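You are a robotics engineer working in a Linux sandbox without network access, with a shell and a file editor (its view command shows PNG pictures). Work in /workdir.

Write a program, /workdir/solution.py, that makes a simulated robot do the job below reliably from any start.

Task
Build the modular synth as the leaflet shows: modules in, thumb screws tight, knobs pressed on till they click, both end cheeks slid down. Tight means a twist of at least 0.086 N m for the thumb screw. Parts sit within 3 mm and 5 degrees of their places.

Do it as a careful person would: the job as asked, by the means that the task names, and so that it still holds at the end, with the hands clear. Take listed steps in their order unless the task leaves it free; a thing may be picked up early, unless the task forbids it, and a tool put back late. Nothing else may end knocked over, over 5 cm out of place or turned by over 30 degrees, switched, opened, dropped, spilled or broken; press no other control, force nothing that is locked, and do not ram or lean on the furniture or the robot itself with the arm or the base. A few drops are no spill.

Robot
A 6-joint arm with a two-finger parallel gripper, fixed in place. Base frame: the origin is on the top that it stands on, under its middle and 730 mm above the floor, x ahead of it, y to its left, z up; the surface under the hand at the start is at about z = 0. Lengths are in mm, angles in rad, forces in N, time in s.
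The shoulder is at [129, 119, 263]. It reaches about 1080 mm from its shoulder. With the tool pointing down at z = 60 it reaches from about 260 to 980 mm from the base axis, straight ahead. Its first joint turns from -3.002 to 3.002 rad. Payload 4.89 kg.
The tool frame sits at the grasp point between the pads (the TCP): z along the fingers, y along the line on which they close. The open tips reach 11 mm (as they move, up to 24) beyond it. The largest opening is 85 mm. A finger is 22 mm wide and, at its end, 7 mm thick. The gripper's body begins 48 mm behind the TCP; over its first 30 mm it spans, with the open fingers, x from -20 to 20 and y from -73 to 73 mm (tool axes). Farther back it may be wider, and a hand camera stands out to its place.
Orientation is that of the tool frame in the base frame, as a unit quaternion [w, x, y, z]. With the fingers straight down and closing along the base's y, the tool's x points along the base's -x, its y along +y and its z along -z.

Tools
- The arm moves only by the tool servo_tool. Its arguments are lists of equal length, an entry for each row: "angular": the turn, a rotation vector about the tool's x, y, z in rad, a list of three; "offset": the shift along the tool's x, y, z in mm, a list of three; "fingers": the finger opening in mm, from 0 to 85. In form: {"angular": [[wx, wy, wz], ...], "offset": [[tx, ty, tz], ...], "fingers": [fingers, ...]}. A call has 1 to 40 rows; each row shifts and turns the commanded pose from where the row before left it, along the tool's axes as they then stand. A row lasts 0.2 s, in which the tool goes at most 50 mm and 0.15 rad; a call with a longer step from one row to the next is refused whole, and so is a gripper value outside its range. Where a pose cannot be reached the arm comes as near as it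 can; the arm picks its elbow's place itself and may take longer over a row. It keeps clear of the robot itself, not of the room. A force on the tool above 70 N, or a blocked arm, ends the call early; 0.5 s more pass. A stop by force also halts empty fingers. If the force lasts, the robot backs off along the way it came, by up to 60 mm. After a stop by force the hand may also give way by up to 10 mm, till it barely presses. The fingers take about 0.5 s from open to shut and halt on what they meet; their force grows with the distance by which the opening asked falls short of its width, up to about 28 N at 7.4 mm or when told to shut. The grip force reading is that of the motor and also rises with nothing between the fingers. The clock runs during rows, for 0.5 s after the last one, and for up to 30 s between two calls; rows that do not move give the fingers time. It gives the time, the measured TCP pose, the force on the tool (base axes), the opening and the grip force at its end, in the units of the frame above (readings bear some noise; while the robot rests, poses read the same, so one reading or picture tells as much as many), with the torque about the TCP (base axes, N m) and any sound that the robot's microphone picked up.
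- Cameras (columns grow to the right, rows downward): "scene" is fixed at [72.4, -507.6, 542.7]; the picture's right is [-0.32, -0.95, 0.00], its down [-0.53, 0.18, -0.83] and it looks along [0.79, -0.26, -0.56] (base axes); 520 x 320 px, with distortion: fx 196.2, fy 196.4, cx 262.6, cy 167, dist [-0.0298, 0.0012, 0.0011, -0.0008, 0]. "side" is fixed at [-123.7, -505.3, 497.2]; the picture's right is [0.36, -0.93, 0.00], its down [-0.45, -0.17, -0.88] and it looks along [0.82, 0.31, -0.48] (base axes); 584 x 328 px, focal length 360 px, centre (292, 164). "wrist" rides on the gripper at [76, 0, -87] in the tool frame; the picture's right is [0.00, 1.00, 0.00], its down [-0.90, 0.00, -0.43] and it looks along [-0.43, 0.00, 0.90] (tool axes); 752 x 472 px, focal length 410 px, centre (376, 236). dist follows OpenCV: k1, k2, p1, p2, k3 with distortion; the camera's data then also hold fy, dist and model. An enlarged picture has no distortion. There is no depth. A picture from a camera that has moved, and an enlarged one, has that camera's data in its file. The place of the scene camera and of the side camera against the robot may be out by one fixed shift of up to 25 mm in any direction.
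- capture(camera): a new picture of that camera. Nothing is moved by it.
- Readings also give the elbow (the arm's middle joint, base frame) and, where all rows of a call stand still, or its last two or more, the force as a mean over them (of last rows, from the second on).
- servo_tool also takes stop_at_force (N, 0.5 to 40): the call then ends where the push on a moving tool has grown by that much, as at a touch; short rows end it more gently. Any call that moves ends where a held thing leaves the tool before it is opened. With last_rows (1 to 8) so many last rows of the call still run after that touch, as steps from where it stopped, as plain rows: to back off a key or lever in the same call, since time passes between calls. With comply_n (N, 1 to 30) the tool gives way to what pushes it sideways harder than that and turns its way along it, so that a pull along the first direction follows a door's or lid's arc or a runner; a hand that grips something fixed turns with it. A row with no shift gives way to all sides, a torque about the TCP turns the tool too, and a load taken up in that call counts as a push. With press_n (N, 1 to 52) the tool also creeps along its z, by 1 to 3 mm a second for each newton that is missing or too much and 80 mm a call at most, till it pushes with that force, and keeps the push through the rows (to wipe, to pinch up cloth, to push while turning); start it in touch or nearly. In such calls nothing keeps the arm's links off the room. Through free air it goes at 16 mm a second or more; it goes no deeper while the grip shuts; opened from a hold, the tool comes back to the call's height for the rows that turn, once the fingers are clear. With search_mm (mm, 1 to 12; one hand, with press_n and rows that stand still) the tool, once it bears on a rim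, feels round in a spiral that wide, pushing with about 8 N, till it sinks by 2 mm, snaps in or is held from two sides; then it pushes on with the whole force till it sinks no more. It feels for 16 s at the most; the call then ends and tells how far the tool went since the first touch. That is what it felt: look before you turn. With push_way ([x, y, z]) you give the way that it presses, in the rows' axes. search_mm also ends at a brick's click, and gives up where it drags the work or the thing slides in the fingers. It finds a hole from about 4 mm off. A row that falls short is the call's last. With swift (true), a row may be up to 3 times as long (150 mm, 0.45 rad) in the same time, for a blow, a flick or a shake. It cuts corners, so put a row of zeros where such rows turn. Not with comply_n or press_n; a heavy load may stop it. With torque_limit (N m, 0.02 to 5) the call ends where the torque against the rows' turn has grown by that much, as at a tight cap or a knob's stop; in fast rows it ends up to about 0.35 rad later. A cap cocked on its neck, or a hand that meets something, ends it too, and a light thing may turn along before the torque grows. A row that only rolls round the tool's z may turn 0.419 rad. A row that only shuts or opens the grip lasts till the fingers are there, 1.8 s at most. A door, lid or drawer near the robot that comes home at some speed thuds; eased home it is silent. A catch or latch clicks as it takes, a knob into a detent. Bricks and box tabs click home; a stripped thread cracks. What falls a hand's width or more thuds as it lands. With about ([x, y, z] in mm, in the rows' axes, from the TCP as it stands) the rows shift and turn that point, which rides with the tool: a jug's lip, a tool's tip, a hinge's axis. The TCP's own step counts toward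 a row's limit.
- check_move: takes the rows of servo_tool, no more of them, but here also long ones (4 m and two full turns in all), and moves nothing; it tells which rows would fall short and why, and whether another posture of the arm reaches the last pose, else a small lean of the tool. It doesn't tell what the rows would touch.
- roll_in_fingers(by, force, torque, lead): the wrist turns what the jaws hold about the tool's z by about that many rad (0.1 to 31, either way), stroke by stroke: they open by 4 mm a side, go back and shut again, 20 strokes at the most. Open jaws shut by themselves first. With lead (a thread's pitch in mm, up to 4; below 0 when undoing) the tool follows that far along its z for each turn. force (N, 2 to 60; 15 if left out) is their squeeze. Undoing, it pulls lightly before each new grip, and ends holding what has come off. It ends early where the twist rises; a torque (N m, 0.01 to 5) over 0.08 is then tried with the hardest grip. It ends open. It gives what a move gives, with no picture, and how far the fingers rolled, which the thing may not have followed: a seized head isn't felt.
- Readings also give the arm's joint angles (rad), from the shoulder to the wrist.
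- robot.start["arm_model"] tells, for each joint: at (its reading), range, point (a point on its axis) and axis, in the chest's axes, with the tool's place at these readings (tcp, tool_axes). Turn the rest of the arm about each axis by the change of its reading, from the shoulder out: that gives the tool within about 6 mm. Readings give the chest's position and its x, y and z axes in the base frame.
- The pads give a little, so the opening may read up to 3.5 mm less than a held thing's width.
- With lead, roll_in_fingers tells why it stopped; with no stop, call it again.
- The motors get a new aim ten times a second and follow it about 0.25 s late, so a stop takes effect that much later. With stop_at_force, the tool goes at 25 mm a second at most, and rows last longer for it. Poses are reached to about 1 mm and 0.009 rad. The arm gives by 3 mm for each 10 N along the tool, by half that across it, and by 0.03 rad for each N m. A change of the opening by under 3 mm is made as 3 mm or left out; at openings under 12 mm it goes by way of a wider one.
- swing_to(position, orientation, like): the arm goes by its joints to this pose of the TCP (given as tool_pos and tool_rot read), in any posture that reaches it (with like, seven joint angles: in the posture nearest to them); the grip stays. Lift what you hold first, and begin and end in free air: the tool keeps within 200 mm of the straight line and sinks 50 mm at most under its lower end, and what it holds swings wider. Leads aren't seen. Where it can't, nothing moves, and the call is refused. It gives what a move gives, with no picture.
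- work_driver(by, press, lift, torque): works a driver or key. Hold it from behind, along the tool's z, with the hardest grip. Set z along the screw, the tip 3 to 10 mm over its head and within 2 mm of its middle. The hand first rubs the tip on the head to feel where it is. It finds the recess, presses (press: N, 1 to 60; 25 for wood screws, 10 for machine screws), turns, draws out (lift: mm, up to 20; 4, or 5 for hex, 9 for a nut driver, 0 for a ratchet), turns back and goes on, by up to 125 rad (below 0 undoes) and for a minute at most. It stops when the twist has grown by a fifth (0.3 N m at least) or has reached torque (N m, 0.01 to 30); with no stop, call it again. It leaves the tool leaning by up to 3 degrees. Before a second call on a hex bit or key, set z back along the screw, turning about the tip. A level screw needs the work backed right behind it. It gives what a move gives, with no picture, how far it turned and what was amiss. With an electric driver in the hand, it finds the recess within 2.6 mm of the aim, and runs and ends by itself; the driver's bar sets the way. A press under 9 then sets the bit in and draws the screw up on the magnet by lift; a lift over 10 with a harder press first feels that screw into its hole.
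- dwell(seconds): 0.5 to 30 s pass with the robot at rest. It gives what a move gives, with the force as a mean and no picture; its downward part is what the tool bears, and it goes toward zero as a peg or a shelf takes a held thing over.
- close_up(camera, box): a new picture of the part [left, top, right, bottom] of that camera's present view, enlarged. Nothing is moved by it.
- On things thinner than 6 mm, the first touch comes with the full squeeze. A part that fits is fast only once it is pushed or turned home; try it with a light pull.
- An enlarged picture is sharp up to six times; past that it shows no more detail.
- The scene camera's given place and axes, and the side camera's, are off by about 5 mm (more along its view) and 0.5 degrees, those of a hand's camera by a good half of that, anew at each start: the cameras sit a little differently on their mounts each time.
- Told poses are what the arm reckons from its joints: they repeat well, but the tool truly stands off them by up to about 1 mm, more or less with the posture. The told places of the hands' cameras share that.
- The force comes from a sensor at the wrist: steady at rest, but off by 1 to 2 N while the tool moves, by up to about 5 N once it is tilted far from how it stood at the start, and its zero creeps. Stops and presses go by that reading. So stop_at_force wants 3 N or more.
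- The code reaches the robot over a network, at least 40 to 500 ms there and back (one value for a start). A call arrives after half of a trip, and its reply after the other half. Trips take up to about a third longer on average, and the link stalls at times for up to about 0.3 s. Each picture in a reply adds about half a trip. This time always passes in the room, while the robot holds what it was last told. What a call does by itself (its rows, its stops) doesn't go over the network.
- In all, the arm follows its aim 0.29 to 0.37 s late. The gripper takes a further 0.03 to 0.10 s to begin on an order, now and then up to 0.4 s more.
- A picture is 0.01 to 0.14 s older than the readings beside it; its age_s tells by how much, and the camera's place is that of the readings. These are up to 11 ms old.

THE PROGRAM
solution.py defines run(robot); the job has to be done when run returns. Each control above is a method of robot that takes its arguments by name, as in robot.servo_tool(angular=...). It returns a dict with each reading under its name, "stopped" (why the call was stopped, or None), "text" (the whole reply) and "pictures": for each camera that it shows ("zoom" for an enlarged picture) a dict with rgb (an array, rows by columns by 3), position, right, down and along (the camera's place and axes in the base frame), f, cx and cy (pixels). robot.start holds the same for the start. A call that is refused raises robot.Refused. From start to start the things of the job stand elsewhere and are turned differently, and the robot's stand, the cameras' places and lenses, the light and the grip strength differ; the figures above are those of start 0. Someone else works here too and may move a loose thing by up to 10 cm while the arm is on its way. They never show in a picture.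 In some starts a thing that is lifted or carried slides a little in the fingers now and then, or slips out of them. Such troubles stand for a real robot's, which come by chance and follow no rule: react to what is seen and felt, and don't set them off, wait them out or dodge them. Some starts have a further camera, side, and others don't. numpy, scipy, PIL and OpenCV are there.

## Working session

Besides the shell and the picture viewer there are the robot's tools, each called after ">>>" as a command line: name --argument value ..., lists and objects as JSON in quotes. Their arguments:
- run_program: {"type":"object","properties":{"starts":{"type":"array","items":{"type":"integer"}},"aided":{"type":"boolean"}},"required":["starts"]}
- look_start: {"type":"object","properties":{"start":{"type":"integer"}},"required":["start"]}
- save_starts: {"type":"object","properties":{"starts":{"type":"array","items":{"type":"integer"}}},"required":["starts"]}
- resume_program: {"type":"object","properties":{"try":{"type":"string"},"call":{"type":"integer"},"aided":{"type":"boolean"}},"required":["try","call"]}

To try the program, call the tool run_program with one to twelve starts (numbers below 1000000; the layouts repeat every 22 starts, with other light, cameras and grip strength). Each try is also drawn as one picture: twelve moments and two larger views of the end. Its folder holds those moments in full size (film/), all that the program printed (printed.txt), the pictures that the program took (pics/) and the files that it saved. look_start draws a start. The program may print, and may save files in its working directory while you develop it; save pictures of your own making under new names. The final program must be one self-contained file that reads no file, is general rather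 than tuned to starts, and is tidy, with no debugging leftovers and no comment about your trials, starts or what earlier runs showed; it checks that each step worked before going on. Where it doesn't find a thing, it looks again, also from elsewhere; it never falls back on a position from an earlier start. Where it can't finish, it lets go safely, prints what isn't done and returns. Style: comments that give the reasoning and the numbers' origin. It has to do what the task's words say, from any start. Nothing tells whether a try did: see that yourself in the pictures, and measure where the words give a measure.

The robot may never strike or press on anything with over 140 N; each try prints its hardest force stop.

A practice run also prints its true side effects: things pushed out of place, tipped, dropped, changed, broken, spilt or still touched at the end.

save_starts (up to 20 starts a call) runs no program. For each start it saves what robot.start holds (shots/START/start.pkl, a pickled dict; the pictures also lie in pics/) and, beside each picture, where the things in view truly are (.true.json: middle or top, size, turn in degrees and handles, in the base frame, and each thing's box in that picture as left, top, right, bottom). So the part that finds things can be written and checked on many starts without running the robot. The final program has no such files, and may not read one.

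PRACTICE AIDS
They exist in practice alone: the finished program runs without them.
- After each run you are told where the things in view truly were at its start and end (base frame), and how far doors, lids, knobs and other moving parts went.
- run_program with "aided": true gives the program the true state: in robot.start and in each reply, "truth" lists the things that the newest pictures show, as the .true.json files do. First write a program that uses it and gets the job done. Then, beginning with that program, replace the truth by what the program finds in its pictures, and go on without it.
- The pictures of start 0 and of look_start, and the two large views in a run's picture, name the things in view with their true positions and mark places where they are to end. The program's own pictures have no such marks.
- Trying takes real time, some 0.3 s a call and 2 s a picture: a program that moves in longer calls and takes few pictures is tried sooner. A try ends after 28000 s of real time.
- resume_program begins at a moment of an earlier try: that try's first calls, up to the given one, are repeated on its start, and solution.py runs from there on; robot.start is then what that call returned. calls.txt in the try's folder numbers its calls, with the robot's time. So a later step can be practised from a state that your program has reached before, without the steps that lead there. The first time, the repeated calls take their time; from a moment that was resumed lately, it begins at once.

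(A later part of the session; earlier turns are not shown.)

```bash
cd /workdir && cat src/30_fit.py
```

```text
# ------------------------------------------------------------------------------------------------
# Measuring: a shape's edges are laid on the edges in pictures
# ------------------------------------------------------------------------------------------------

class Lens:
    """What all pictures share: the camera's error on its mount, and the table's colour as it shows."""

    def __init__(self):
        self.error, self.table = np.eye(4), np.zeros(3)


class Picture:
    def __init__(self, data, lens, tool, opening, carried=None):
        axes = Rotation.from_matrix(np.array([data["right"], data["down"], data["along"]]).T).as_matrix()
        self.told, self.lens, self.tool = pose(axes, data["position"]), lens, tool
        self.focal, self.centre = data["f"], np.array([data["cx"], data["cy"]])
        self.size = np.array(data["rgb"].shape[1::-1])
        # In logarithms, dim light and a colour cast are only offsets. The 10 tames the grain in black.
        self.shades = cv2.GaussianBlur(np.log(data["rgb"].astype(np.float32) + 10), (0, 0), 0.7)
        # What rides with the camera and blocks its view.
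        self.blinds = [Thing("fingers", hand_at(round(opening)).fingers, tool)] + [carried] * (carried is not None)

    @property
    def camera(self):
        return self.told @ self.lens.error

    @property
    def eye(self):
        return self.camera[:3, 3]

    def of_carried(self):
        """The same picture, for measuring what the hand carries rather than what lies behind it."""
        picture = copy.copy(self)
        picture.blinds = self.blinds[:1]
        return picture

    def project(self, points):
        local = apply(inverse(self.camera), points)
        return self.centre + self.focal * local[..., :2] / np.maximum(local[..., 2:], 1e-3)

    def sample(self, points, image=None):
        """The image's values where the points show; NaN outside of it."""
        pixels = self.project(points).astype(np.float32) - 0.5    # OpenCV counts from pixel middles
        image = self.shades if image is None else image
        values = cv2.remap(image, pixels.reshape(len(pixels), -1, 2), None, cv2.INTER_LINEAR,
                           borderMode=cv2.BORDER_CONSTANT, borderValue=(np.nan,) * 4)
        return values.reshape(pixels.shape[:-1] + image.shape[2:])

    def tints(self):
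        """Red over green, blue over green, and brightness."""
        mixing = np.array([[1, -1, 0], [0, -1, 1], [1 / 3] * 3], np.float32)
        return cv2.GaussianBlur(self.shades, (0, 0), 0.8) @ mixing.T

    def likeness(self, colour, points=None):
        """From 1 where a pixel, or a point, has the colour to 0 where it is well beyond its spread."""
        tints = self.tints if points is None else self.sample(points, self.tints)
        middle, spread = np.float32(self.lens.table + colour[0]), np.float32(colour[1])
        return 1 / (1 + (((tints - middle) / spread) ** 2).sum(axis=-1) ** 3)

    def silhouette(self, thing, margin):
        """A mask of the pixels that a thing covers, grown by margin pixels."""
        mask = np.zeros(self.size[::-1], np.uint8)
        for index, half in enumerate(thing.shape.halves):
            points = apply(thing.frame, thing.shape.skin(index, min(half.max() / 2, 20)))
            points = points[(points - self.eye) @ self.camera[:3, 2] > 20]
            if len(points):
                cv2.fillConvexPoly(mask, cv2.convexHull(np.int32(self.project(points))), 1)
        return cv2.dilate(mask, np.ones((2 * margin + 1,) * 2, np.uint8)) > 0

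    def shows(self, points, thing, others):
        """Which points on or near a thing are within the picture and not behind anything else."""
        pixels = self.project(points)
        seen = ((pixels > 3) & (pixels < self.size - 3)).all(axis=1)
        for blind in self.blinds:
            seen[seen] = ~blind.hides(self.eye, points[seen], 0.6)
        seen[seen] = in_sight(self.eye, points[seen], thing, others)
        return seen


def in_sight(eye, points, thing, others):
    seen, sight = np.ones(len(points), bool), unit(thing.middle - eye)
    for other in others:
        offset = other.middle - eye
        if offset @ offset - (offset @ sight) ** 2 < (other.shape.radius + thing.shape.radius) ** 2:
            seen[seen] = ~other.hides(eye, points[seen], -0.25)
    return seen


class Trace:
    """What one picture shows across each visible bit of a thing's edges, within reach mm of them."""

    def __init__(self, thing, picture, others, reach):
        points, along = thing.outline(picture.eye)
        across = np.cross(unit(points - picture.eye), along)
        keep = picture.shows(points, thing, others) & (np.linalg.norm(across, axis=1) > 0.25)
        self.picture, self.points, self.across = picture, points[keep], unit(across[keep])
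        pixel = np.linalg.norm(thing.middle - picture.eye) / picture.focal
        # An edge is found to under a pixel; the shapes themselves are true to about 0.15 mm.
        self.noise = max(0.6 * pixel, 0.15)
        step = max(0.7 * pixel, 0.08)
        self.steps = np.arange(-int(reach / step) - 3, int(reach / step) + 4) * step
        self.peaks = self.places = np.zeros((0, len(self.steps)))
        if keep.any():
            lines = self.points[:, None] + self.steps[:, None] * self.across[:, None]
            shades = np.mean([picture.sample(lines + pixel * aside * along[keep, None]) for aside in (-1.5, 0, 1.5)], 0)
            slope = np.nan_to_num(np.linalg.norm(np.gradient(shades, axis=1), axis=2)) * pixel / step
            before, after = np.roll(slope, 1, axis=1), np.roll(slope, -1, axis=1)
            is_peak = (slope > before) & (slope >= after)
            is_peak[:, [0, 1, -2, -1]] = False
            # Grain and soft shadows stay under 0.02 a pixel; the faintest true edges have about 0.04.
            self.peaks = is_peak * slope ** 4 / (slope ** 4 + 0.035 ** 4) * (1 - 0.3 / (1 + 8 * slope))
            self.places = self.steps + step * (after - before) / np.where(is_peak, 4 * slope - 2 * (before + after), np.inf)

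    def score(self, moves, blur):
        """How much edge lies under the samples for each row of moves, which shifts each one across."""
        nearness = np.exp(-0.5 * ((self.steps[:, None] - self.steps) / max(blur, self.noise)) ** 2)
        spread = (self.peaks[:, None] * nearness).max(axis=2)
        index = np.rint((moves - self.steps[0]) / (self.steps[1] - self.steps[0])).astype(int)
        inside = (index >= 0) & (index < len(self.steps))
        return (spread[np.arange(len(spread)), index * inside] * inside).sum(axis=1)

    def nearest(self, moves, blur):
        """For each sample, shifted across by its move: where the best edge near it is, and its weight."""
        weights = self.peaks * np.exp(-0.5 * ((self.places - moves[:, None]) / blur) ** 2)
        best = np.arange(len(weights)), weights.argmax(axis=1)
        return self.places[best], weights[best]


def twisted(frame, pivot, twist):
    """A pose shifted by twist[:3] and turned about the pivot by twist[3:], in the base's axes."""
    return shift(pivot + twist[:3]) @ turn(twist[3:]) @ shift(-pivot) @ frame


def twists_along(frame, shifts, turns):
    """Six twists: shifts along a frame's axes and turns about them, of the given sizes."""
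    return np.kron(np.eye(2), frame[:3, :3].T) * np.r_[shifts, turns][:, None]


def settle(traces, slopes, start):
    """Least squares on the nearest edges, from start. Each unknown is expected within about 1."""
    unknowns = start
    for blur in (3.0, 2.5, 2.0, 1.5, 1.5):
        matrix, vector = np.eye(len(start)), np.zeros(len(start))
        for trace, slope in zip(traces, slopes):
            places, weights = trace.nearest(slope @ unknowns, blur * trace.noise)
            # Neighbouring samples share their errors, so ten of them count as one.
            weighted = slope.T * weights / trace.noise ** 2 / 10
            matrix, vector = matrix + weighted @ slope, vector + weighted @ places
        unknowns = np.linalg.solve(matrix, vector)
    return unknowns


def borne_out(thing, pictures, others):
    """For each visible bit of a thing's edges, from 0 to 1: how clearly a picture shows it there."""
    traces = [Trace(thing, picture, others, 1.0) for picture in pictures]
    return np.concatenate([trace.nearest(np.zeros(len(trace.points)), 2 * trace.noise)[1] for trace in traces])


def support(thing, pictures, others):
    """About 0.6 to 0.9 where a thing is, under 0.3 where it is not or where little of it is visible."""
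    weights = borne_out(thing, pictures, others)
    return weights.sum() / max(len(weights), 30)


def fit(thing, pictures, others, twists, pivot=None, reach=6.0):
    """The thing moved to where its edges match best.

    It may move along each of the twists by up to its length, which shifts edges by about reach.
    The first three are searched on a grid, coarse and then fine, and then all are settled.
    """
    pivot, twists = thing.middle if pivot is None else pivot, np.array(twists)
    searched = min(3, len(twists))
    grid = np.stack(np.meshgrid(*[np.linspace(-1, 1, 13)] * searched), axis=-1).reshape(-1, searched)
    for scale in (1.0, 0.3, 0.0):
        traces = [Trace(thing, picture, others, max(1.6 * reach * scale, 1.5)) for picture in pictures]
        traces = [trace for trace in traces if len(trace.points)]
        if not traces:
            break
        slopes = [np.c_[trace.across, np.cross(trace.points - pivot, trace.across)] @ twists.T for trace in traces]
        unknowns = np.zeros(len(twists))
        if scale:
            scores = sum(trace.score(scale * grid @ slope[:, :searched].T, scale * reach / 7)
                         for trace, slope in zip(traces, slopes))
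            # Among equal matches, the least move wins.
            unknowns[:searched] = scale * grid[np.argmax(scores * (1 - 0.02 * (grid ** 2).sum(axis=1)))]
        if scale < 1:
            unknowns = settle(traces, slopes, unknowns)
        thing = thing.at(twisted(thing.frame, pivot, unknowns @ twists))
    return thing


def fit_resting(thing, pictures, others, reach=6.0):
    """Fit a thing that can only slide and spin on what it rests on."""
    twists = [[reach, 0, 0, 0, 0, 0], [0, reach, 0, 0, 0, 0]]
    if not thing.shape.flanks or abs(thing.frame[2, 2]) < 0.9:
        twists.append([0, 0, 0, 0, 0, min(reach / thing.shape.radius, 0.35)])
    return fit(thing, pictures, others, twists, reach=reach)


def fit_held(thing, picture, pads):
    """Fit a thing between the pads, which leave it free only to slide and to swing about their middle.

    One view tells depth poorly, so the thing is taken to sit as it did unless a slide fits clearly better.
    """
    def twists(slide, swing):
        x, y, z, about_x, about_y, about_z = twists_along(picture.tool, (slide, 0.4, 0.6 * slide), (0.006, swing, 0.006))
        return [x, z, about_y, y, about_x, about_z]

    def rated(guess):
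        fitted = fit(guess, [picture], [], twists(1.2, 0.02), pads, reach=2)
        return support(fitted, [picture], []), fitted

    # Each step of swing moves the far end by about 3 mm.
    step = 3 / thing.shape.radius
    swung = [thing.at(twisted(thing.frame, pads, np.r_[0, 0, 0, turns * step * picture.tool[:3, 1]])) for turns in range(-2, 3)]
    stayed = rated(thing)
    slid = max((rated(fit(guess, [picture], [], twists(5, step), pads, reach=6)) for guess in swung), key=lambda pair: pair[0])
    return slid if slid[0] > stayed[0] + 0.06 else stayed


def calibrate(lens, skiff, pictures, others):
    """Find the camera's error on its mount from several views of the skiff, which is returned refitted.

    The error is the same in the camera's axes for all views, while the skiff's is the same in the
    base's axes; turning and tilting the hand between the views tells the two apart.
    """
    # Each view alone first: the skiff as it seems to stand there is where its edges are to be sought.
    seeming = [fit(skiff, [picture], others, twists_along(picture.camera, (8, 8, 12), (0.01,) * 3), reach=8)
               for picture in pictures]
    traces = [Trace(view, picture, others, 1.5) for view, picture in zip(seeming, pictures)]
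    found = []
    for view, trace in zip(seeming, traces):
        places, weights = trace.nearest(np.zeros(len(trace.points)), 2 * trace.noise)
        into = inverse(trace.picture.camera)
        found.append((apply(inverse(view.frame), trace.points),
                      apply(into, trace.points + places[:, None] * trace.across),
                      trace.across @ into[:3, :3].T, np.sqrt(weights / 10) / trace.noise))
    # The expected sizes: the task gives the camera's, and the table is within a millimetre of z = 0.
    sizes = np.array([4, 4, 4, 0.005, 0.005, 0.005, 20, 20, 0.5, 0.001, 0.001, 0.1])

    def poses(unknowns):
        values = unknowns * sizes
        return shift(values[:3]) @ turn(values[3:6]), twisted(skiff.frame, skiff.middle, values[6:])

    def misses(unknowns):
        error, frame = poses(unknowns)
        rows = [((apply(inverse(picture.told @ error) @ frame, model) - seen) * across).sum(axis=1) * weight
                for picture, (model, seen, across, weight) in zip(pictures, found)]
        return np.concatenate([*rows, unknowns])

    lens.error, frame = poses(optimize.least_squares(misses, np.zeros(12), loss="soft_l1").x)
    return skiff.at(frame)
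```

```bash
cd /workdir && cat src/40_survey.py
```

```text
# ------------------------------------------------------------------------------------------------
# Finding: colours, seen from several sides and laid on level maps, tell where to measure
# ------------------------------------------------------------------------------------------------

# A colour is a middle and a spread of Picture.tints. Taken against the table's, the two hues stay
# within a few hundredths under any light; the brightness varies with shadow and gloss.
COLOURS = {
    "table": ((0.005, 0, -0.25), (0.06, 0.115, 1.1)),
    "strip": ((0.085, -0.09, 0), (0.05, 0.09, 0.7)),
    "oscillator": ((-0.13, 0.24, 0.4), (0.08, 0.12, 0.75)),
    "filter": ((-0.11, 0.22, -1.0), (0.1, 0.14, 0.55)),
    "envelope": ((-0.07, 0.07, 0.35), (0.05, 0.09, 0.5)),
    "amplifier": ((-0.72, 0.26, -0.5), (0.4, 0.2, 0.8)),
    "cheek": ((0.15, 0, -0.7), (0.1, 0.18, 0.7)),
    "screw": ((0.13, -0.85, -0.3), (0.25, 0.5, 1.3)),
    "red knob": ((0.8, 0.15, -0.4), (0.45, 0.3, 1.0)),
    "yellow knob": ((0.08, -0.85, -0.2), (0.25, 0.5, 1.3)),
    "blue knob": ((-0.52, 0.72, -0.3), (0.3, 0.35, 1.0)),
    "white knob": ((-0.1, 0.18, 0.25), (0.08, 0.13, 0.75)),
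}

# The leaflet's order, bay by bay, with the knobs that match each module's rings.
MODULES = ("oscillator", "filter", "envelope", "amplifier")
KNOBS = ("red knob", "yellow knob", "blue knob", "white knob")
GOLDEN = ("screw", "yellow knob")

# A true part has a merit of 0.35 to 0.7. What is over FAINT is worth a closer look.
FAINT, SURE = 0.17, 0.35

# The maps cover what the arm can reach in front of it and to its right, where the work is laid out.
CELL = 2.0
MAP_X, MAP_Y = np.arange(40, 1240, CELL), np.arange(-800, 200, CELL)


def level(z, coarse=1):
    return np.stack(np.meshgrid(MAP_X[::coarse], MAP_Y[::coarse], [z]), axis=-1)[:, :, 0]


def matches(field, halves, count, is_round=False, yaws=None):
    """The best places for a patch that is high in the field and low round it: (score, x, y, yaw)."""
    size = int((np.hypot(*halves) + 14) / CELL)
    x, y = np.meshgrid(*[np.arange(-size, size + 1) * CELL] * 2)
    best, best_yaw = np.full(field.shape, -1.0, np.float32), np.zeros(field.shape)
    for yaw in [0.0] if is_round else np.arange(0, 180, 4) * DEG if yaws is None else yaws:
        along, across = x * np.cos(yaw) + y * np.sin(yaw), y * np.cos(yaw) - x * np.sin(yaw)
        beyond = np.hypot(x, y) - halves[0] if is_round else np.maximum(abs(along) - halves[0], abs(across) - halves[1])
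        inside, around = beyond < 0, (beyond > 3) & (beyond < 11)
        score = cv2.filter2D(field, -1, inside / inside.sum() - around / around.sum(), borderType=cv2.BORDER_CONSTANT)
        best_yaw[score > best] = yaw
        best = np.maximum(best, score)
    found = []
    for _ in range(count):
        row, column = np.unravel_index(best.argmax(), best.shape)
        found.append((best[row, column], MAP_X[column], MAP_Y[row], best_yaw[row, column]))
        cv2.circle(best, (column, row), int(max(0.7 * max(halves), 18) / CELL), -1, -1)
    return found


class Survey:
    """Pictures from high up. Pixels that are explained are struck out, so they cannot mislead."""

    def __init__(self, pictures):
        self.pictures = pictures
        self.open = [~np.any([picture.silhouette(blind, 4) for blind in picture.blinds], axis=0) for picture in pictures]
        self.struck = []
        self.wood = [picture.likeness(COLOURS["table"]) for picture in pictures]

    def strike(self, thing, margin=2):
        self.struck.append(thing)
        for picture, mask in zip(self.pictures, self.open):
            mask &= ~picture.silhouette(thing, margin)

    def votes(self, images, points):
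        """For each point, the sum of the images over the open pixels that show it, and their number."""
        both = [np.nan_to_num(picture.sample(points, np.dstack([image * mask, mask]).astype(np.float32)))
                for picture, image, mask in zip(self.pictures, images, self.open)]
        return np.moveaxis(np.sum(both, axis=0), -1, 0)

    def field(self, name, z):
        """A map of the share of views that see a colour at height z. Only true heights line up."""
        images = [picture.likeness(COLOURS[name]) for picture in self.pictures] if name else [1 - wood for wood in self.wood]
        yes, views = self.votes(images, level(z))
        return yes / (views + 0.3)


class Room:
    """What stands round the work: two walls, the leaflet, and whatever else is on the table."""

    def __init__(self, survey):
        yes, views = survey.votes(survey.wood, level(0))
        bare = ndimage.binary_opening(yes > 0.45 * views + 0.1, iterations=3)
        labels = ndimage.label(bare)[0]
        bare = labels == np.bincount(labels[bare]).argmax()
        # The table stands in a corner. The floor beside it is wooden too, but seems to end nearer.
        self.far = np.percentile(np.where(bare, MAP_X, -np.inf).max(axis=1)[bare.any(axis=1)], 75)
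        self.side = np.percentile(np.where(bare.T, MAP_Y, np.inf).min(axis=1)[bare.any(axis=0)], 10)
        for picture, mask in zip(survey.pictures, survey.open):
            rays = np.dstack([*np.meshgrid(*[(np.arange(size) + 0.5 - centre) / picture.focal for size, centre
                                             in zip(picture.size, picture.centre)]), np.ones(mask.shape)]) @ picture.camera[:3, :3].T
            ground = picture.eye - rays * picture.eye[2] / np.minimum(rays[..., 2:], -1e-6)
            mask &= (ground[..., 0] < self.far - 3) & (ground[..., 1] > self.side + 3)
        self.leaflet = self.find_leaflet(survey)
        self.bare, self.heights = bare, np.zeros(level(0, 2).shape[:2])

    def find_leaflet(self, survey):
        """The leaflet stands with its foot against the side wall. Its lower edge runs along x."""
        field = survey.field(None, 0) * (MAP_Y < self.side + LEAFLET_FOOT + 40)[:, None]
        _, x, y, _ = matches(field, (LEAFLET_HALF, LEAFLET_FOOT / 2), 1, yaws=[0.0])[0]
        # The table behind it is in shadow and may pass for a part of it, so its edges decide.
        guesses = [Thing("leaflet", LEAFLET, shift((x + aside, self.side + LEAFLET_FOOT, 0)) @ turn(LEAFLET_LEAN * X))
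                   for aside in (-70, 0, 70)]
        leaflet = max((fit(guess, survey.pictures, [], [[40, 0, 0, 0, 0, 0], [0, 20, 0, 0, 0, 0]], reach=30) for guess in guesses),
                      key=lambda fitted: support(fitted, survey.pictures, []))
        survey.strike(leaflet, 4)
        survey.strike(Thing("foot", Shape([box(span(LEAFLET_HALF), (-LEAFLET_FOOT, 0), (0, 2))]), shift(leaflet.frame[:3, 3])), 4)
        return leaflet

    def note_clutter(self, survey):
        """Heights of what is left unexplained. Where any view sees the table through a place, it is empty."""
        yes, views = survey.votes(survey.wood, level(0))
        standing = ndimage.binary_opening((yes < 0.3) & (views > 0.9), np.ones((2, 2)))[::2, ::2]
        # A known thing's dark shadow is no clutter.
        for thing in (thing for thing in survey.struck if thing.shape is not LEAFLET):
            standing[standing] = thing.gap(level(thing.middle[2], 2)[standing]) > 10
            # The table under it will be bare once it is taken away.
            self.bare[~self.bare] = thing.gap(level(thing.middle[2])[~self.bare]) < 15
        for z in [*range(10, 60, 10), *range(60, 281, 20)]:
            self.heights[standing] = z + 12
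            standing &= survey.votes(survey.wood, level(z, 2))[0] < 0.3
        self.heights = ndimage.maximum_filter(self.heights, 5)

    def height(self, points):
        cells = np.rint((points[:, 1::-1] - (MAP_Y[0], MAP_X[0])) / (2 * CELL)).astype(int)
        return self.heights[tuple(np.clip(cells, 0, np.array(self.heights.shape) - 1).T)]


def paint(thing, pictures, others):
    """How well a thing's silhouette agrees with the patch of its colour, from 0 to 1."""
    area = coloured = both = 0.0
    steps = np.linspace(-1, 1, 26) * (thing.shape.radius + 4)
    for picture in pictures:
        sight = unit(thing.middle - picture.eye)
        across = unit(np.cross(sight, picture.camera[:3, 1]))
        points = (thing.middle + steps[:, None, None] * across + steps[:, None] * np.cross(sight, across)).reshape(-1, 3)
        points = points[picture.shows(points, thing, others)]
        if len(points):
            behind = points + 2 * (points - picture.eye)
            inside = thing.hides(picture.eye, behind, 0)
            # A toppled module shows its bare can rather than its panel.
            plain = thing.shape is MODULE and thing.frame[2, 2] < 0.7
            like = abs(plain - picture.likeness(COLOURS["table" if plain else thing.name], points))
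            like *= thing.hides(picture.eye, behind, 6)
            area, coloured, both = area + inside.sum(), coloured + like.sum(), both + like[inside].sum()
    return both ** 2 / max(area * coloured, 100)


def merit(thing, pictures, others):
    return support(thing, pictures, others) * paint(thing, pictures, others)


def turned_round(thing, axis=Z):
    """A thing turned by half a turn about one of its own axes, through its middle."""
    return thing.at(twisted(thing.frame, thing.middle, np.r_[0, 0, 0, np.pi * thing.frame[:3, :3] @ axis]))


def evidence(thing, pictures, others):
    """How many more of a thing's edge samples are borne out than the 0.3 that chance would bear out."""
    return (borne_out(thing, pictures, others) - 0.3).sum()


def find_skiff(survey, shape):
    """The skiff is the largest patch of anything but wood. Which end is which is left open."""
    found = []
    for _, x, y, yaw in matches(survey.field(None, 40) ** 3, (112, 69), 4):
        skiff = fit_resting(Thing("skiff", shape, flat(x, y, yaw)), survey.pictures, [], reach=18)
        found.append((support(skiff, survey.pictures, []), skiff))
    return max(found, key=lambda pair: pair[0])


def hole_depth(skiff, pictures):
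    """How much darker than the rail the holes show. The pins on the other rail are about as bright."""
    depths = []
    for picture, x in itertools.product(pictures, BAYS):
        shades = picture.sample(apply(skiff.frame, [(x + aside, HOLE_Y, RAIL_TOP) for aside in (0, -7, 7)]))
        depths.append(shades[1:].mean() - shades[0].mean())
    return np.nanmedian(depths)


def small_poses(name, x, y, strip):
    """The ways in which a knob or a screw can rest with its bulk at x, y, in lists of like ones."""
    shape = SCREW if name == "screw" else KNOB
    ways = [[flat(x, y, yaw) @ rest for yaw in np.arange(0, 360, 20 if abs(rest[2, 2]) < 0.9 else 360) * DEG] for [rest] in RESTS[shape]]
    if shape is SCREW and strip is not None:
        holes = [strip.frame @ shift((along, 0, STRIP_TOP - 10)) for along in STRIP_HOLES]
        ways += [[hole] for hole in holes if np.hypot(hole[0, 3] - x, hole[1, 3] - y) < 20]
    return [[Thing(name, shape, frame) for frame in frames] for frames in ways]


def best_of(guesses, pictures, others, reach, tries=3):
    """Fit the guesses whose colour agrees best, and return the best one with its merit."""
    guesses = sorted(guesses, key=lambda guess: -paint(guess, pictures, others))[:tries]
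    fitted = [fit_resting(guess, pictures, others, reach) for guess in guesses]
    return max(((merit(thing, pictures, others), thing) for thing in fitted), key=lambda pair: pair[0])


def either_end(part, pictures, others):
    """A part whose outline is the same from both ends, fitted the right way round, with its merit.

    Each picture is fitted by itself, for the arm's pose is told wrongly by up to 1 mm, anew in each.
    """
    axes = {MODULE: [Z], CHEEK: [Z, X, Y], KNOB: [X]}[part.shape]
    # Parts seldom land upside down, so it takes a few samples more to believe that.
    leads = np.array([4.0 * (end.stage == 0) for end in (part, *(turned_round(part, axis) for axis in axes))])
    for picture in pictures:
        seen = fit_resting(part, [picture], others, 8)
        ends = [fit_resting(end, [picture], others, 2) for end in (seen, *(turned_round(seen, axis) for axis in axes))]
        leads += [evidence(end, [picture], others) for end in ends]
    seen = ends[leads.argmax()]
    return merit(seen, pictures[-1:], others), seen


def colour_middle(name, point, picture):
    """The middle of the patch of a part's colour that shows nearest to a point, at the point's height."""
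    steps = np.stack(np.meshgrid(*[np.arange(-14.0, 15)] * 2, [0.0]), axis=-1).reshape(-1, 3)
    for _ in range(4):
        like = np.nan_to_num(picture.likeness(COLOURS[name], point + steps))
        point = point + like @ steps / (like.sum() + 1)
    return point


def find_large(survey, name, others):
    """The best match for an upright module, cheek or strip, with its merit."""
    shape, z, halves = {"cheek": (CHEEK, 35, (8, 69)), "strip": (STRIP, 18, (100, 18))}.get(name, (MODULE, 28, (25, 64)))
    guesses = [Thing(name, shape, flat(x, y, yaw)) for _, x, y, yaw in matches(survey.field(name, z) ** 2, halves, 2)]
    return best_of(guesses, survey.pictures, others, 12)


def find_toppled(survey, name, others):
    """The best match for a module or a cheek that rests in any other way, with its merit."""
    shape, found = CHEEK if name == "cheek" else MODULE, []
    for rest in itertools.chain(*RESTS[shape][1:]):
        size = np.ptp(apply(rest, shape.points), axis=0)
        field = survey.field(name if shape is CHEEK else None, 0.6 * size[2]) ** 2
        guesses = [Thing(name, shape, flat(x, y, yaw) @ rest) for _, x, y, yaw in matches(field, 0.47 * size[:2], 3)]
        found.append(best_of(guesses, survey.pictures, others, 12, tries=1))
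    return max(found, key=lambda pair: pair[0])


def find_small(name, x, y, strip, pictures, others):
    """The best match for a knob or a screw near x, y. Brass and yellow differ in shape alone."""
    ways = [guesses for name in (GOLDEN if name in GOLDEN else [name]) for guesses in small_poses(name, x, y, strip)]
    return max((best_of(guesses, pictures, others, 4) for guesses in ways), key=lambda pair: pair[0])


def find_parts(survey, wanted, others):
    """The strip, if there is one, and what may be the wanted parts, the likeliest first."""
    found, missing = [], []
    for name in (name for name in wanted if name in (*MODULES, "cheek")):
        worth, part = find_large(survey, name, others + [part for _, part in found])
        if worth > SURE:
            found.append((worth, part))
            survey.strike(part, 3)
        else:
            missing.append((worth, part))
    worth, strip = find_large(survey, "strip", others + [part for _, part in found])
    strip = strip if worth > FAINT else None
    for upright in missing:
        worth, part = max(upright, find_toppled(survey, upright[1].name, others + [part for _, part in found]), key=lambda pair: pair[0])
        if worth > FAINT:
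            found.append((worth, part))
            survey.strike(part, 3)
    others = others + [part for _, part in found] + [strip] * (strip is not None)
    for name, count in collections.Counter(GOLDEN[0] if name in GOLDEN else name for name in wanted).items():
        for score, x, y, _ in matches(survey.field(name, 9), (8, 8), count + 2, True) if name in ("screw", *KNOBS) else ():
            worth, part = find_small(name, x, y, strip, survey.pictures, others) if score > 0.2 else (0, None)
            if worth > FAINT:
                found.append((worth, part))
    parts = [part for _, part in sorted(found, key=lambda pair: -pair[0])]
    for thing in parts + [strip] * (strip is not None):
        survey.strike(thing, 3)
    return strip, parts
```

```bash
cd /workdir && cat src/50_plan.py
```

```text
# ------------------------------------------------------------------------------------------------
# Planning: where the hand can go, and how it can hold a part both where it lies and where it belongs
# ------------------------------------------------------------------------------------------------

# Where each shape can be gripped: the middle of the grip, the axis of closing (None for any way
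# across a round thing), the width, how far below that middle the pads may end, and a cost.
GRIPS = {
    MODULE: [((0, 0, 38), X, 12, (7,), 0.0), ((0, 0, 41), Y, 22, (9, 6), 0.8)],
    CHEEK: [((0, y, 49), X, 16, (8,), abs(y) / 60) for y in (-8, 8, -24, 24, -42, 42)],
    SCREW: [((0, 0, 21), None, 16, (7, 4), 0.0), ((0, 0, 12), Z, 24, (7,), 1.0)],
    KNOB: [((0, 0, 10), None, 19, (6, 4), 0.0), ((0, 0, 8.5), Z, 17, (7,), 1.0)],
}

# A module on its side is stood up by its handle's upper corner; any deeper, the fingers meet the shafts.
CORNER_GRIPS = [((x, 0, 45.5), Y, 22, (5, 4), 0.0) for x in span(3)]

PITCHES = np.array([0, 12, -12, 24, -24, 35, -35, 45, -45, 54, -54]) * DEG

# The robot's own base plate, and the space beside it that no camera has looked into.
STAND = Thing("stand", Shape([box((-200, 165), span(225), (0, 110)), box((-400, 70), (-900, 0), (0, 300))]), np.eye(4))

# The arm's joint housings are about 115 mm thick; this radius keeps a little room round them.
BALL = 62.0

# Nothing loose is higher than the skiff with its knobs, 75 mm, wherever someone may have put it.
CLEAR_HEIGHT = 90.0

# A pose high over the middle of the table, from which every other one is easy to get to.
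HUB = shift((550, -180, 330)) @ downward(-0.4)

# A place for a part: its pose, how far above that the fingers let go, and the turns that do as well.
Place = collections.namedtuple("Place", "frame let_go leeway")
Grasp = collections.namedtuple("Grasp", "tool hover lifted opening width held askew")


class World:
    """All that is known to stand on the table, and the questions that a move has to ask of it."""

    def __init__(self, kinematics):
        self.kinematics = kinematics
        self.room = self.skiff = self.strip = None
        self.loose, self.filled = [], []
        # Tool poses that the arm failed to get to, whatever was in the way.
        self.barred = []
        # A module has a little play in its bay, and takes its shafts and its hole along.
        self.offsets = collections.defaultdict(pose)

    @property
    def modules(self):
        return sum(seat.shape is MODULE for seat in self.filled)

    @property
    def assembly(self):
        return Thing("skiff", skiff_with(self.modules), self.skiff.frame)

    def around_assembly(self):
        return self.loose + [self.seated(seat) for seat in self.filled if seat.shape is not MODULE]

    def seated(self, seat):
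        # A screw has to pass both the panel's hole and the rail's.
        offset = between(pose(), self.offsets[seat.host or seat], 0.5 if seat.shape is SCREW else 1)
        return Thing(seat.name, seat.shape, self.skiff.frame @ offset @ seat.frame)

    def place_of(self, seat):
        return Place(self.seated(seat).frame, seat.way[-1][1], spins(24 if seat.shape.flanks else 1))

    def things(self, but=None):
        known = [self.room and self.room.leaflet, self.skiff, self.strip, *self.loose]
        return [thing for thing in known if thing and thing is not but] + [
            self.seated(seat) for seat in self.filled if seat is not but]

    def arm_balls(self, joints):
        """The middles of balls that stand for the upper arm, the forearm and the wrist's two elbows."""
        tool, elbow, end, across = self.kinematics.chain(joints)
        aside = self.kinematics.sideways * across
        knee, wrist = end + aside, tool[:3, 3] - self.kinematics.tool * tool[:3, 2]
        return (np.linspace(self.kinematics.shoulder, elbow, 8) + aside,
                np.array([*np.linspace(elbow, end, 8)[2:], end - 25 * across]),
                np.array([end + 60 * across, knee, knee - 25 * unit(wrist - knee), wrist, wrist - 25 * tool[:3, 2]]))

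    def spare(self, tool, opening, things, held=None, ease=0.0):
        """By how much the arm, the hand and what it holds clear everything, up to 15 mm.

        The robot keeps clear of itself anyway, so on the way it may come closer to itself by ease.
        """
        joints = self.kinematics.solve(tool)
        if joints is None or any(distance(tool, bad) < 20 and np.linalg.norm(turn_between(tool, bad)) < 0.2 for bad in self.barred):
            return -np.inf
        hand = hand_at(round(opening))
        points, room = apply(tool, hand.points), hand.room
        upper, fore, wrist = self.arm_balls(joints)
        balls = np.vstack([fore, wrist])
        own = min(spatial.distance.cdist(upper, points).min() - BALL / 2, spatial.distance.cdist(fore, points).min(),
                  STAND.gap(balls).min())
        least = min(15.0, own - BALL + ease)
        if held is not None:
            points = np.vstack([points, apply(tool @ held.frame, held.shape.points)])
            room = np.r_[room, np.full(len(held.shape.points), 1.5)]
        least = min(least, (STAND.gap(points[points[:, 0] < 200]) - 5).min(initial=np.inf))
        if self.room:
            # Only the fingers go so low that they could meet a small thing that was overlooked.
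            least = min(least, (points[:, 2] - np.maximum(self.room.height(points), 20 * (room > 4)) - room).min())
        points, room = np.vstack([points, balls]), np.r_[room, np.full(len(balls), BALL)]
        if self.room:
            walls = np.minimum(self.room.far - points[:, 0], points[:, 1] - self.room.side) - 3
            least = min(least, (np.minimum(walls, points[:, 2]) - room).min())
        low = points[:, 2] - room
        for thing in things:
            middle = thing.middle
            near = low < middle[2] + thing.shape.radius + 15
            near[near] = np.linalg.norm(points[near] - middle, axis=1) < thing.shape.radius + room[near] + 15
            if least >= 0 and near.any():
                least = min(least, (thing.gap(points[near]) - room[near]).min())
        return least

    def spare_along(self, poses, opening, things, held=None, ease=0.0):
        least = np.inf
        for tool in poses:
            least = min(least, self.spare(tool, opening, things, held, ease))
            if least < 0:
                break
        return least

    def sweep(self, joints, goal, step):
        """Poses at most step mm apart that take the joints evenly to a goal."""
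        target = self.kinematics.solve(goal)
        for count in itertools.count(max(1, int(distance(self.kinematics.chain(joints)[0], goal) / step))):
            poses = [self.kinematics.chain(between)[0] for between in np.linspace(joints, target, count + 1)]
            if all(distance(*pair) < step and np.linalg.norm(turn_between(*pair)) < 0.14 for pair in zip(poses, poses[1:])):
                return poses[1:-1] + [goal]

    def raised(self, tool, opening, held, height):
        """The pose straight above, with all of the hand over a height; drawn in where reach demands."""
        lowest = apply(tool, hand_at(round(opening)).points)[:, 2].min()
        if held is not None:
            lowest = min(lowest, apply(tool @ held.frame, held.shape.points)[:, 2].min())
        for inward in (0, 15, 40, 80, 140):
            above = shift(max(height - lowest, 0) * Z - inward * unit(tool[:3, 3] * (1, 1, 0))) @ tool
            if self.kinematics.solve(above) is not None:
                return above
        return None

    def route(self, tool, joints, goal, opening, held):
        """Poses that lead up, across and down to a goal without touching anything."""
        things = self.things()
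        if self.kinematics.solve(goal) is None:
            raise Blocked("a pose is out of reach")
        # Where the hand starts among things, it is enough that rising makes matters no worse.
        at_start = min(self.spare(tool, opening, things, held, 5) - 1, 0)
        for height in (CLEAR_HEIGHT, 170, 280):
            first, last = (self.raised(end, opening, held, height) for end in (tool, goal))
            if first is None or last is None:
                continue
            up, down = straight(tool, first, 30), straight(last, goal, 22)
            if (min((self.spare(row, opening, things, held, 5) for row in up), default=0) < at_start
                    or self.spare_along(down[:-1], opening, things, held, 5) < 0):
                continue
            # A slanting hand that spins would sweep its camera through the forearm; an upright one does not.
            for stops in ([last], [righted(last), last], [righted(first), righted(last), last], [HUB, last]):
                starts = [self.kinematics.solve(stop) for stop in [first, *stops]]
                starts[0] = starts[0] if up else joints
                if any(start is None for start in starts):
                    continue
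                across = [row for start, stop in zip(starts, stops) for row in self.sweep(start, stop, 45)]
                halves = [between(*pair, 0.5) for pair in zip(across, across[1:])]
                if self.spare_along(across[1:-1] + halves, opening, things, held, 9) >= 4:
                    return up + across + down
        raise Blocked("there is no free way for the arm")

    def views(self, thing, away):
        """Free poses from which the camera sees a thing, clear above the fingertips, with their worth."""
        things, outward = self.things(), np.arctan2(thing.middle[1], thing.middle[0])
        others = [other for other in things if distance(other.frame, thing.frame) > 0.1]
        for aside, pitch in itertools.product(np.arange(-2.5, 2.6, 0.5), (0.05, -0.3, -0.6)):
            tool = aimed_at(thing.middle, outward + aside, pitch, away)
            if self.spare(tool, 85, things) >= 10:
                eye = apply(tool, CAMERA_AT)
                seen = in_sight(eye, thing.outline(eye)[0], thing, others).mean()
                yield tool, unit(thing.middle - eye), seen - 0.03 * abs(aside) + 0.05 * pitch

    def ways_to(self, place, held, width, things, enough=np.inf):
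        """Tool poses that set a held thing in a place, with their spare room, the best first."""
        found = []
        for tool, fall in poses_for(place, held, width):
            above = [shift(rise * Z) @ tool for rise in (0, 12, 35, 80)]
            spare = min(self.spare(tool, width, things), self.spare_along(above, width + LET_GO, things))
            if spare >= 0:
                # A wrist near the middle of its range leaves room to correct the aim.
                found.append((min(spare, 4) - 0.4 * abs(self.kinematics.solve(tool)[5]) - fall, tool))
                if len(found) >= enough:
                    break
        return [tool for _, tool in sorted(found, key=lambda pair: -pair[0])]

    def grasps(self, part, askew, place=None):
        """The grasps that reach a part and lift it without touching anything else, the best first.

        With a place, only those that can turn the part as it has to lie there.
        """
        others, waiting = self.things(but=part), []
        for cost, tool, width, held in sorted(grips_on(part, askew), key=lambda grip: grip[0]):
            while waiting and waiting[0][0] <= cost:
                yield heapq.heappop(waiting)[2]
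            if place and next(poses_for(place, held, width), None) is None:
                continue
            if self.spare(tool, width + 6, others) < 0 or self.spare(tool, width, others) < 0:
                continue
            extra = next((extra for extra in (16, 10, 6) if self.spare(tool, width + extra, others + [part]) >= 0), None)
            if extra is None:
                continue
            back = -tool[:3, 2]
            hover = next((shift(85 * way) @ tool for way in (unit(back + Z), back, Z) if self.spare_along(
                [shift(far * way) @ tool for far in (8, 20, 35, 55, 85)], width + extra, others + [part]) >= 0), None)
            lifted = next((shift(UNSEAT * Z + 70 * way) @ tool for way in (Z, unit(back + Z), back) if self.spare_along(
                [shift(UNSEAT * Z + far * way) @ tool for far in (0, 15, 35, 70)], width, others, held) >= 0), None)
            if hover is not None and lifted is not None:
                cost += 0.02 * (16 - extra) + 0.1 * abs(self.kinematics.solve(tool)[5])
                heapq.heappush(waiting, (cost, id(tool), Grasp(tool, hover, lifted, width + extra, width, held, askew)))
        yield from (grasp for _, _, grasp in sorted(waiting))

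    def direct_grasp(self, part, place):
        things = self.things(but=part)
        grasps = itertools.islice(self.grasps(part, False, place), 40 if part.stage == 0 else 0)
        return next((grasp for grasp in grasps if self.ways_to(place, grasp.held, grasp.width, things, enough=1)), None)

    def any_grasps(self, part, place=None):
        return itertools.chain(self.grasps(part, False, place), self.grasps(part, True, place))

    @contextlib.contextmanager
    def without(self, part):
        loose, self.loose = self.loose, [thing for thing in self.loose if thing is not part]
        yield
        self.loose = loose

    def blockers(self, part):
        """The loose parts nearby without which the hand could get at a part."""
        found = []
        for other in self.loose:
            if other is not part and other.name != "clutter" and other.gap(part.middle[None])[0] < 170:
                with self.without(other):
                    found += [other] * (next(self.any_grasps(part), None) is not None)
        return found

    def free_spots(self, but):
        """Bare places on the table with the most room round them, where the arm works easily."""
        points = level(5, 10).reshape(-1, 3)
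        # Wood farther than this from the side wall may be the floor: the table is 800 mm deep.
        bare = self.room.bare & (MAP_Y < self.room.side + 780)[:, None]
        room = np.minimum(CELL * ndimage.distance_transform_edt(bare)[::10, ::10].ravel(), 130)
        for thing in self.things(but):
            room = np.minimum(room, thing.gap(points))
        worth = room - 0.15 * np.abs(np.hypot(points[:, 0], points[:, 1]) - 620) + 0.1 * points[:, 1]
        spots = []
        for index in np.argsort(-worth)[:300]:
            if all(np.linalg.norm(points[index, :2] - spot[:2]) > 70 for spot in spots):
                spots.append(np.r_[points[index, :2], room[index]])
        return spots[:4]

    def stopovers(self, shape, rest, spots):
        """Places on the table, at the spots that have room enough, for a shape that rests in one way."""
        turns = [0] if shape.flanks and abs(rest[2, 2]) > 0.9 else [0, 1, -1, 2, -2, 3, -3, 4]
        leeway = spins(12 if shape.flanks else 1)
        # A module that is let go within 30 degrees of lying on its side comes to lie so.
        if shape is MODULE and abs(rest[2, 2]) < 0.5:
            leeway += [twisted(pose(), shape.bulk, np.r_[0, 0, 0, angle * Y]) for angle in span(17 * DEG)]
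        return [Place(flat(x, y, np.arctan2(y, x) + (4 + eighths) * np.pi / 4) @ rest, 1.0, leeway)
                for x, y, room in spots for eighths in turns if room > shape.radius + 5]

    def leads_on(self, part, place, stopover):
        """Whether a part at a stopover could be taken to its place, or else be turned to an earlier stage."""
        with self.without(part):
            part = part.at(stopover.frame)
            if part.stage == 0:
                return self.direct_grasp(part, place) is not None
            return any(self.moves(part, part.stage - 1, [(*part.bulk[:2], np.inf)], 3))

    def moves(self, part, stage, spots, tries):
        """Pairs of a grasp and a stopover at which it can leave a part resting at a stage."""
        things = self.things(but=part)
        for rest in RESTS[part.shape][stage]:
            stopovers = self.stopovers(part.shape, rest, spots)
            grasps = list(itertools.islice(self.any_grasps(part, stopovers[0]), tries)) if stopovers else []
            for stopover in stopovers:
                able = (grasp for grasp in grasps if self.ways_to(stopover, grasp.held, grasp.width, things, enough=1))
                yield from ((grasp, stopover) for grasp in itertools.islice(able, 1))

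    def relay(self, part, place):
        """A grasp and a stopover that bring a part as much nearer to its place as one move can, or None."""
        spots = self.free_spots(part)
        moves = (move for stage in range(len(RESTS[part.shape]))[:part.stage + 1] for move in self.moves(part, stage, spots, 12))
        return next((move for move in moves if self.leads_on(part, place, move[1])), None)

    def last_resorts(self, part):
        """Places on the table for a part that is to be set down just as it hangs in the hand."""
        hanging = shift(-np.r_[part.middle[:2], part.points[:, 2].min()]) @ part.frame
        for (x, y, _), yaw in itertools.product(self.free_spots(None), np.array([0, 1, -1, 2]) * np.pi / 2):
            yield Place(flat(x, y, yaw) @ hanging, 1.0, spins(1))


CAMERA_AT = np.array([76.3, 0.0, -87.0])
# The line of sight through row 170 of the wrist picture, in tool axes; the fingertips stay below row 290.
CLEAR_SIGHT = np.array([-np.sin(0.285), 0.0, np.cos(0.285)])
# A screw stands 10 mm deep in the strip, so every lift begins straight up.
UNSEAT = 13.0
# The fingers let go by opening this much more than the part's width.
LET_GO = 8.0


def aimed_at(point, yaw, pitch, away):
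    """The tool pose from which the camera sees a point from so far away, clear of the fingers."""
    return shift(point) @ downward(yaw, pitch) @ shift(-CAMERA_AT - away * CLEAR_SIGHT)


def righted(tool):
    """The pose with the same TCP and the fingers swung straight down."""
    axis = np.cross(tool[:3, 2], -Z)
    return twisted(tool, tool[:3, 3], np.r_[0, 0, 0, unit(axis) * np.arccos(np.clip(-tool[2, 2], -1, 1))])


def between(first, second, share):
    moved = first @ turn(share * turn_between(first, second))
    moved[:3, 3] += share * (second[:3, 3] - first[:3, 3])
    return moved


def straight(first, second, step):
    """Poses along a straight line, without the first one; none if the two are the same."""
    rows = max(distance(first, second) / step, np.linalg.norm(turn_between(first, second)) / 0.12)
    count = int(np.ceil(rows - 1e-6))
    return [between(first, second, (index + 1) / count) for index in range(count)]


def poses_for(place, held, width):
    """The tool poses from which a held thing can be let go into a place, and how far it then falls."""
    hand = hand_at(round(width))
    for leeway in place.leeway:
        tool = place.frame @ leeway @ inverse(held.frame)
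        # The hand slants by 57 degrees at most. A part that it has turned over may have to fall the last
        # bit, for the fingers then end lower than the part does.
        if tool[2, 2] < -0.55:
            lowest = min((apply(tool, hand.points)[:, 2] - hand.room).min(), apply(tool, held.points)[:, 2].min())
            if lowest > -11:
                yield shift(max(place.let_go, 0.3 - lowest) * Z) @ tool, max(-lowest, 0)


def spins(count):
    return [turn(2 * np.pi * index / count * Z) for index in range(count)]


def grip_across(part):
    """A grip like those of GRIPS across the middle of a long part, however it lies."""
    points, across = apply(part.frame, part.shape.points[abs(part.shape.points[:, 1]) < PAD_HALF + 1]), unit(np.cross(part.frame[:3, 1], Z))
    aside = points @ across
    # The pads have to reach down to the widest place on either side.
    height = min(points[side * aside > (side * aside).max() - 4, 2].mean() for side in (-1, 1))
    middle = part.middle + ((aside.min() + aside.max()) / 2 - part.middle @ across) * across + (height - part.middle[2]) * Z
    return apply(inverse(part.frame), middle), across @ part.frame[:3, :3], np.ptp(aside), (7, 3), 1.0


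def grips_on(part, askew):
    """Every way to close the fingers on a resting part: (cost, tool pose, width, the part in the tool).

    Where room or reach runs out, a grip may be askew. The part then swings round to the pads, or
    at least is held well enough to be set down in a better place.
    """
    axes, is_round = part.frame[:3, :3], bool(part.shape.flanks)
    upright = abs(axes[2, 2]) > 0.9
    swivels = (0,) if is_round and upright else (0, 15, -15, 30, -30) if is_round else (0, 10, -10, 20, -20)
    slants = list(itertools.product(swivels, (0, 7, -7, 14, -14)))[1:] if askew else [(0, 0)]
    grips = GRIPS[part.shape]
    if not is_round and part.stage > 0 and abs(axes[2, 1]) < 0.7:
        grips = grips + [grip_across(part)] + CORNER_GRIPS * (part.shape is MODULE)
    for middle, axis, width, depths, cost in grips:
        middle, across = apply(part.frame, middle), unit(np.cross(axes[:, 2], Z)) if axis is None else axes @ axis
        if abs(across[2]) > 0.5:
            continue
        yaws = np.arctan2(across[1], across[0]) + np.array([-0.5, 0.5]) * np.pi
        yaws = np.arange(24) * np.pi / 12 if axis is None and upright else yaws
        depths = np.minimum(depths[:1] if askew else depths, middle[2] - 1)
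        for yaw, pitch, depth in itertools.product(yaws, PITCHES, dict.fromkeys(depths)):
            # The pad's lowest corner ends depth under the grip's middle, and at the middle's height
            # the pad reaches equally far ahead of it and behind it.
            slope, ahead = abs(pitch) + 1e-6, heading(yaw) * (1 if pitch <= 0 else -1)
            behind = depth * np.tan(slope)
            centring = (min(depth / np.tan(slope), 2 * PAD_HALF / np.cos(slope) - behind) - behind) / 2
            tips = middle + (PAD_HALF * np.cos(slope) - centring) * ahead + (PAD_HALF * np.sin(slope) - depth) * Z
            square = shift(tips) @ downward(yaw, pitch) @ shift(-tip_depth(width) * Z)
            # The hand rolls with a part that leans sideways.
            square = twisted(square, middle, np.r_[0, 0, 0, np.cross(square[:3, 1], across) * (square[:3, 1] @ across) * (axis is not None)])
            held = part.at(inverse(square) @ part.frame)
            # A lying screw is best taken at a slant, with the camera on top: a quarter turn then stands
            # it up with the hand slanting the other way, and the camera sees it from the side.
            price = cost + 0.1 * (depths[0] - depth) + 0.2 * max(-pitch, 0) + abs(pitch - 0.9 * (part.shape is SCREW and not upright))
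            # The camera sees both ends of a cheek only if its middle is a little to the camera's side.
            price += 0.3 * (part.shape is CHEEK and held.middle[0] < 0)
            for swivel, roll in slants:
                # The lower finger has to stay off the table.
                rise = (width / 2 + 11) * np.sin(abs(roll) * DEG) * (1 if is_round else 0.5)
                tool = twisted(square, middle, np.r_[rise * Z, roll * DEG * heading(yaw)])
                tool = twisted(tool, middle, np.r_[0, 0, 0, swivel * DEG * Z])
                yield price + (abs(swivel) + 3 * abs(roll)) / 15, tool, width, held
```

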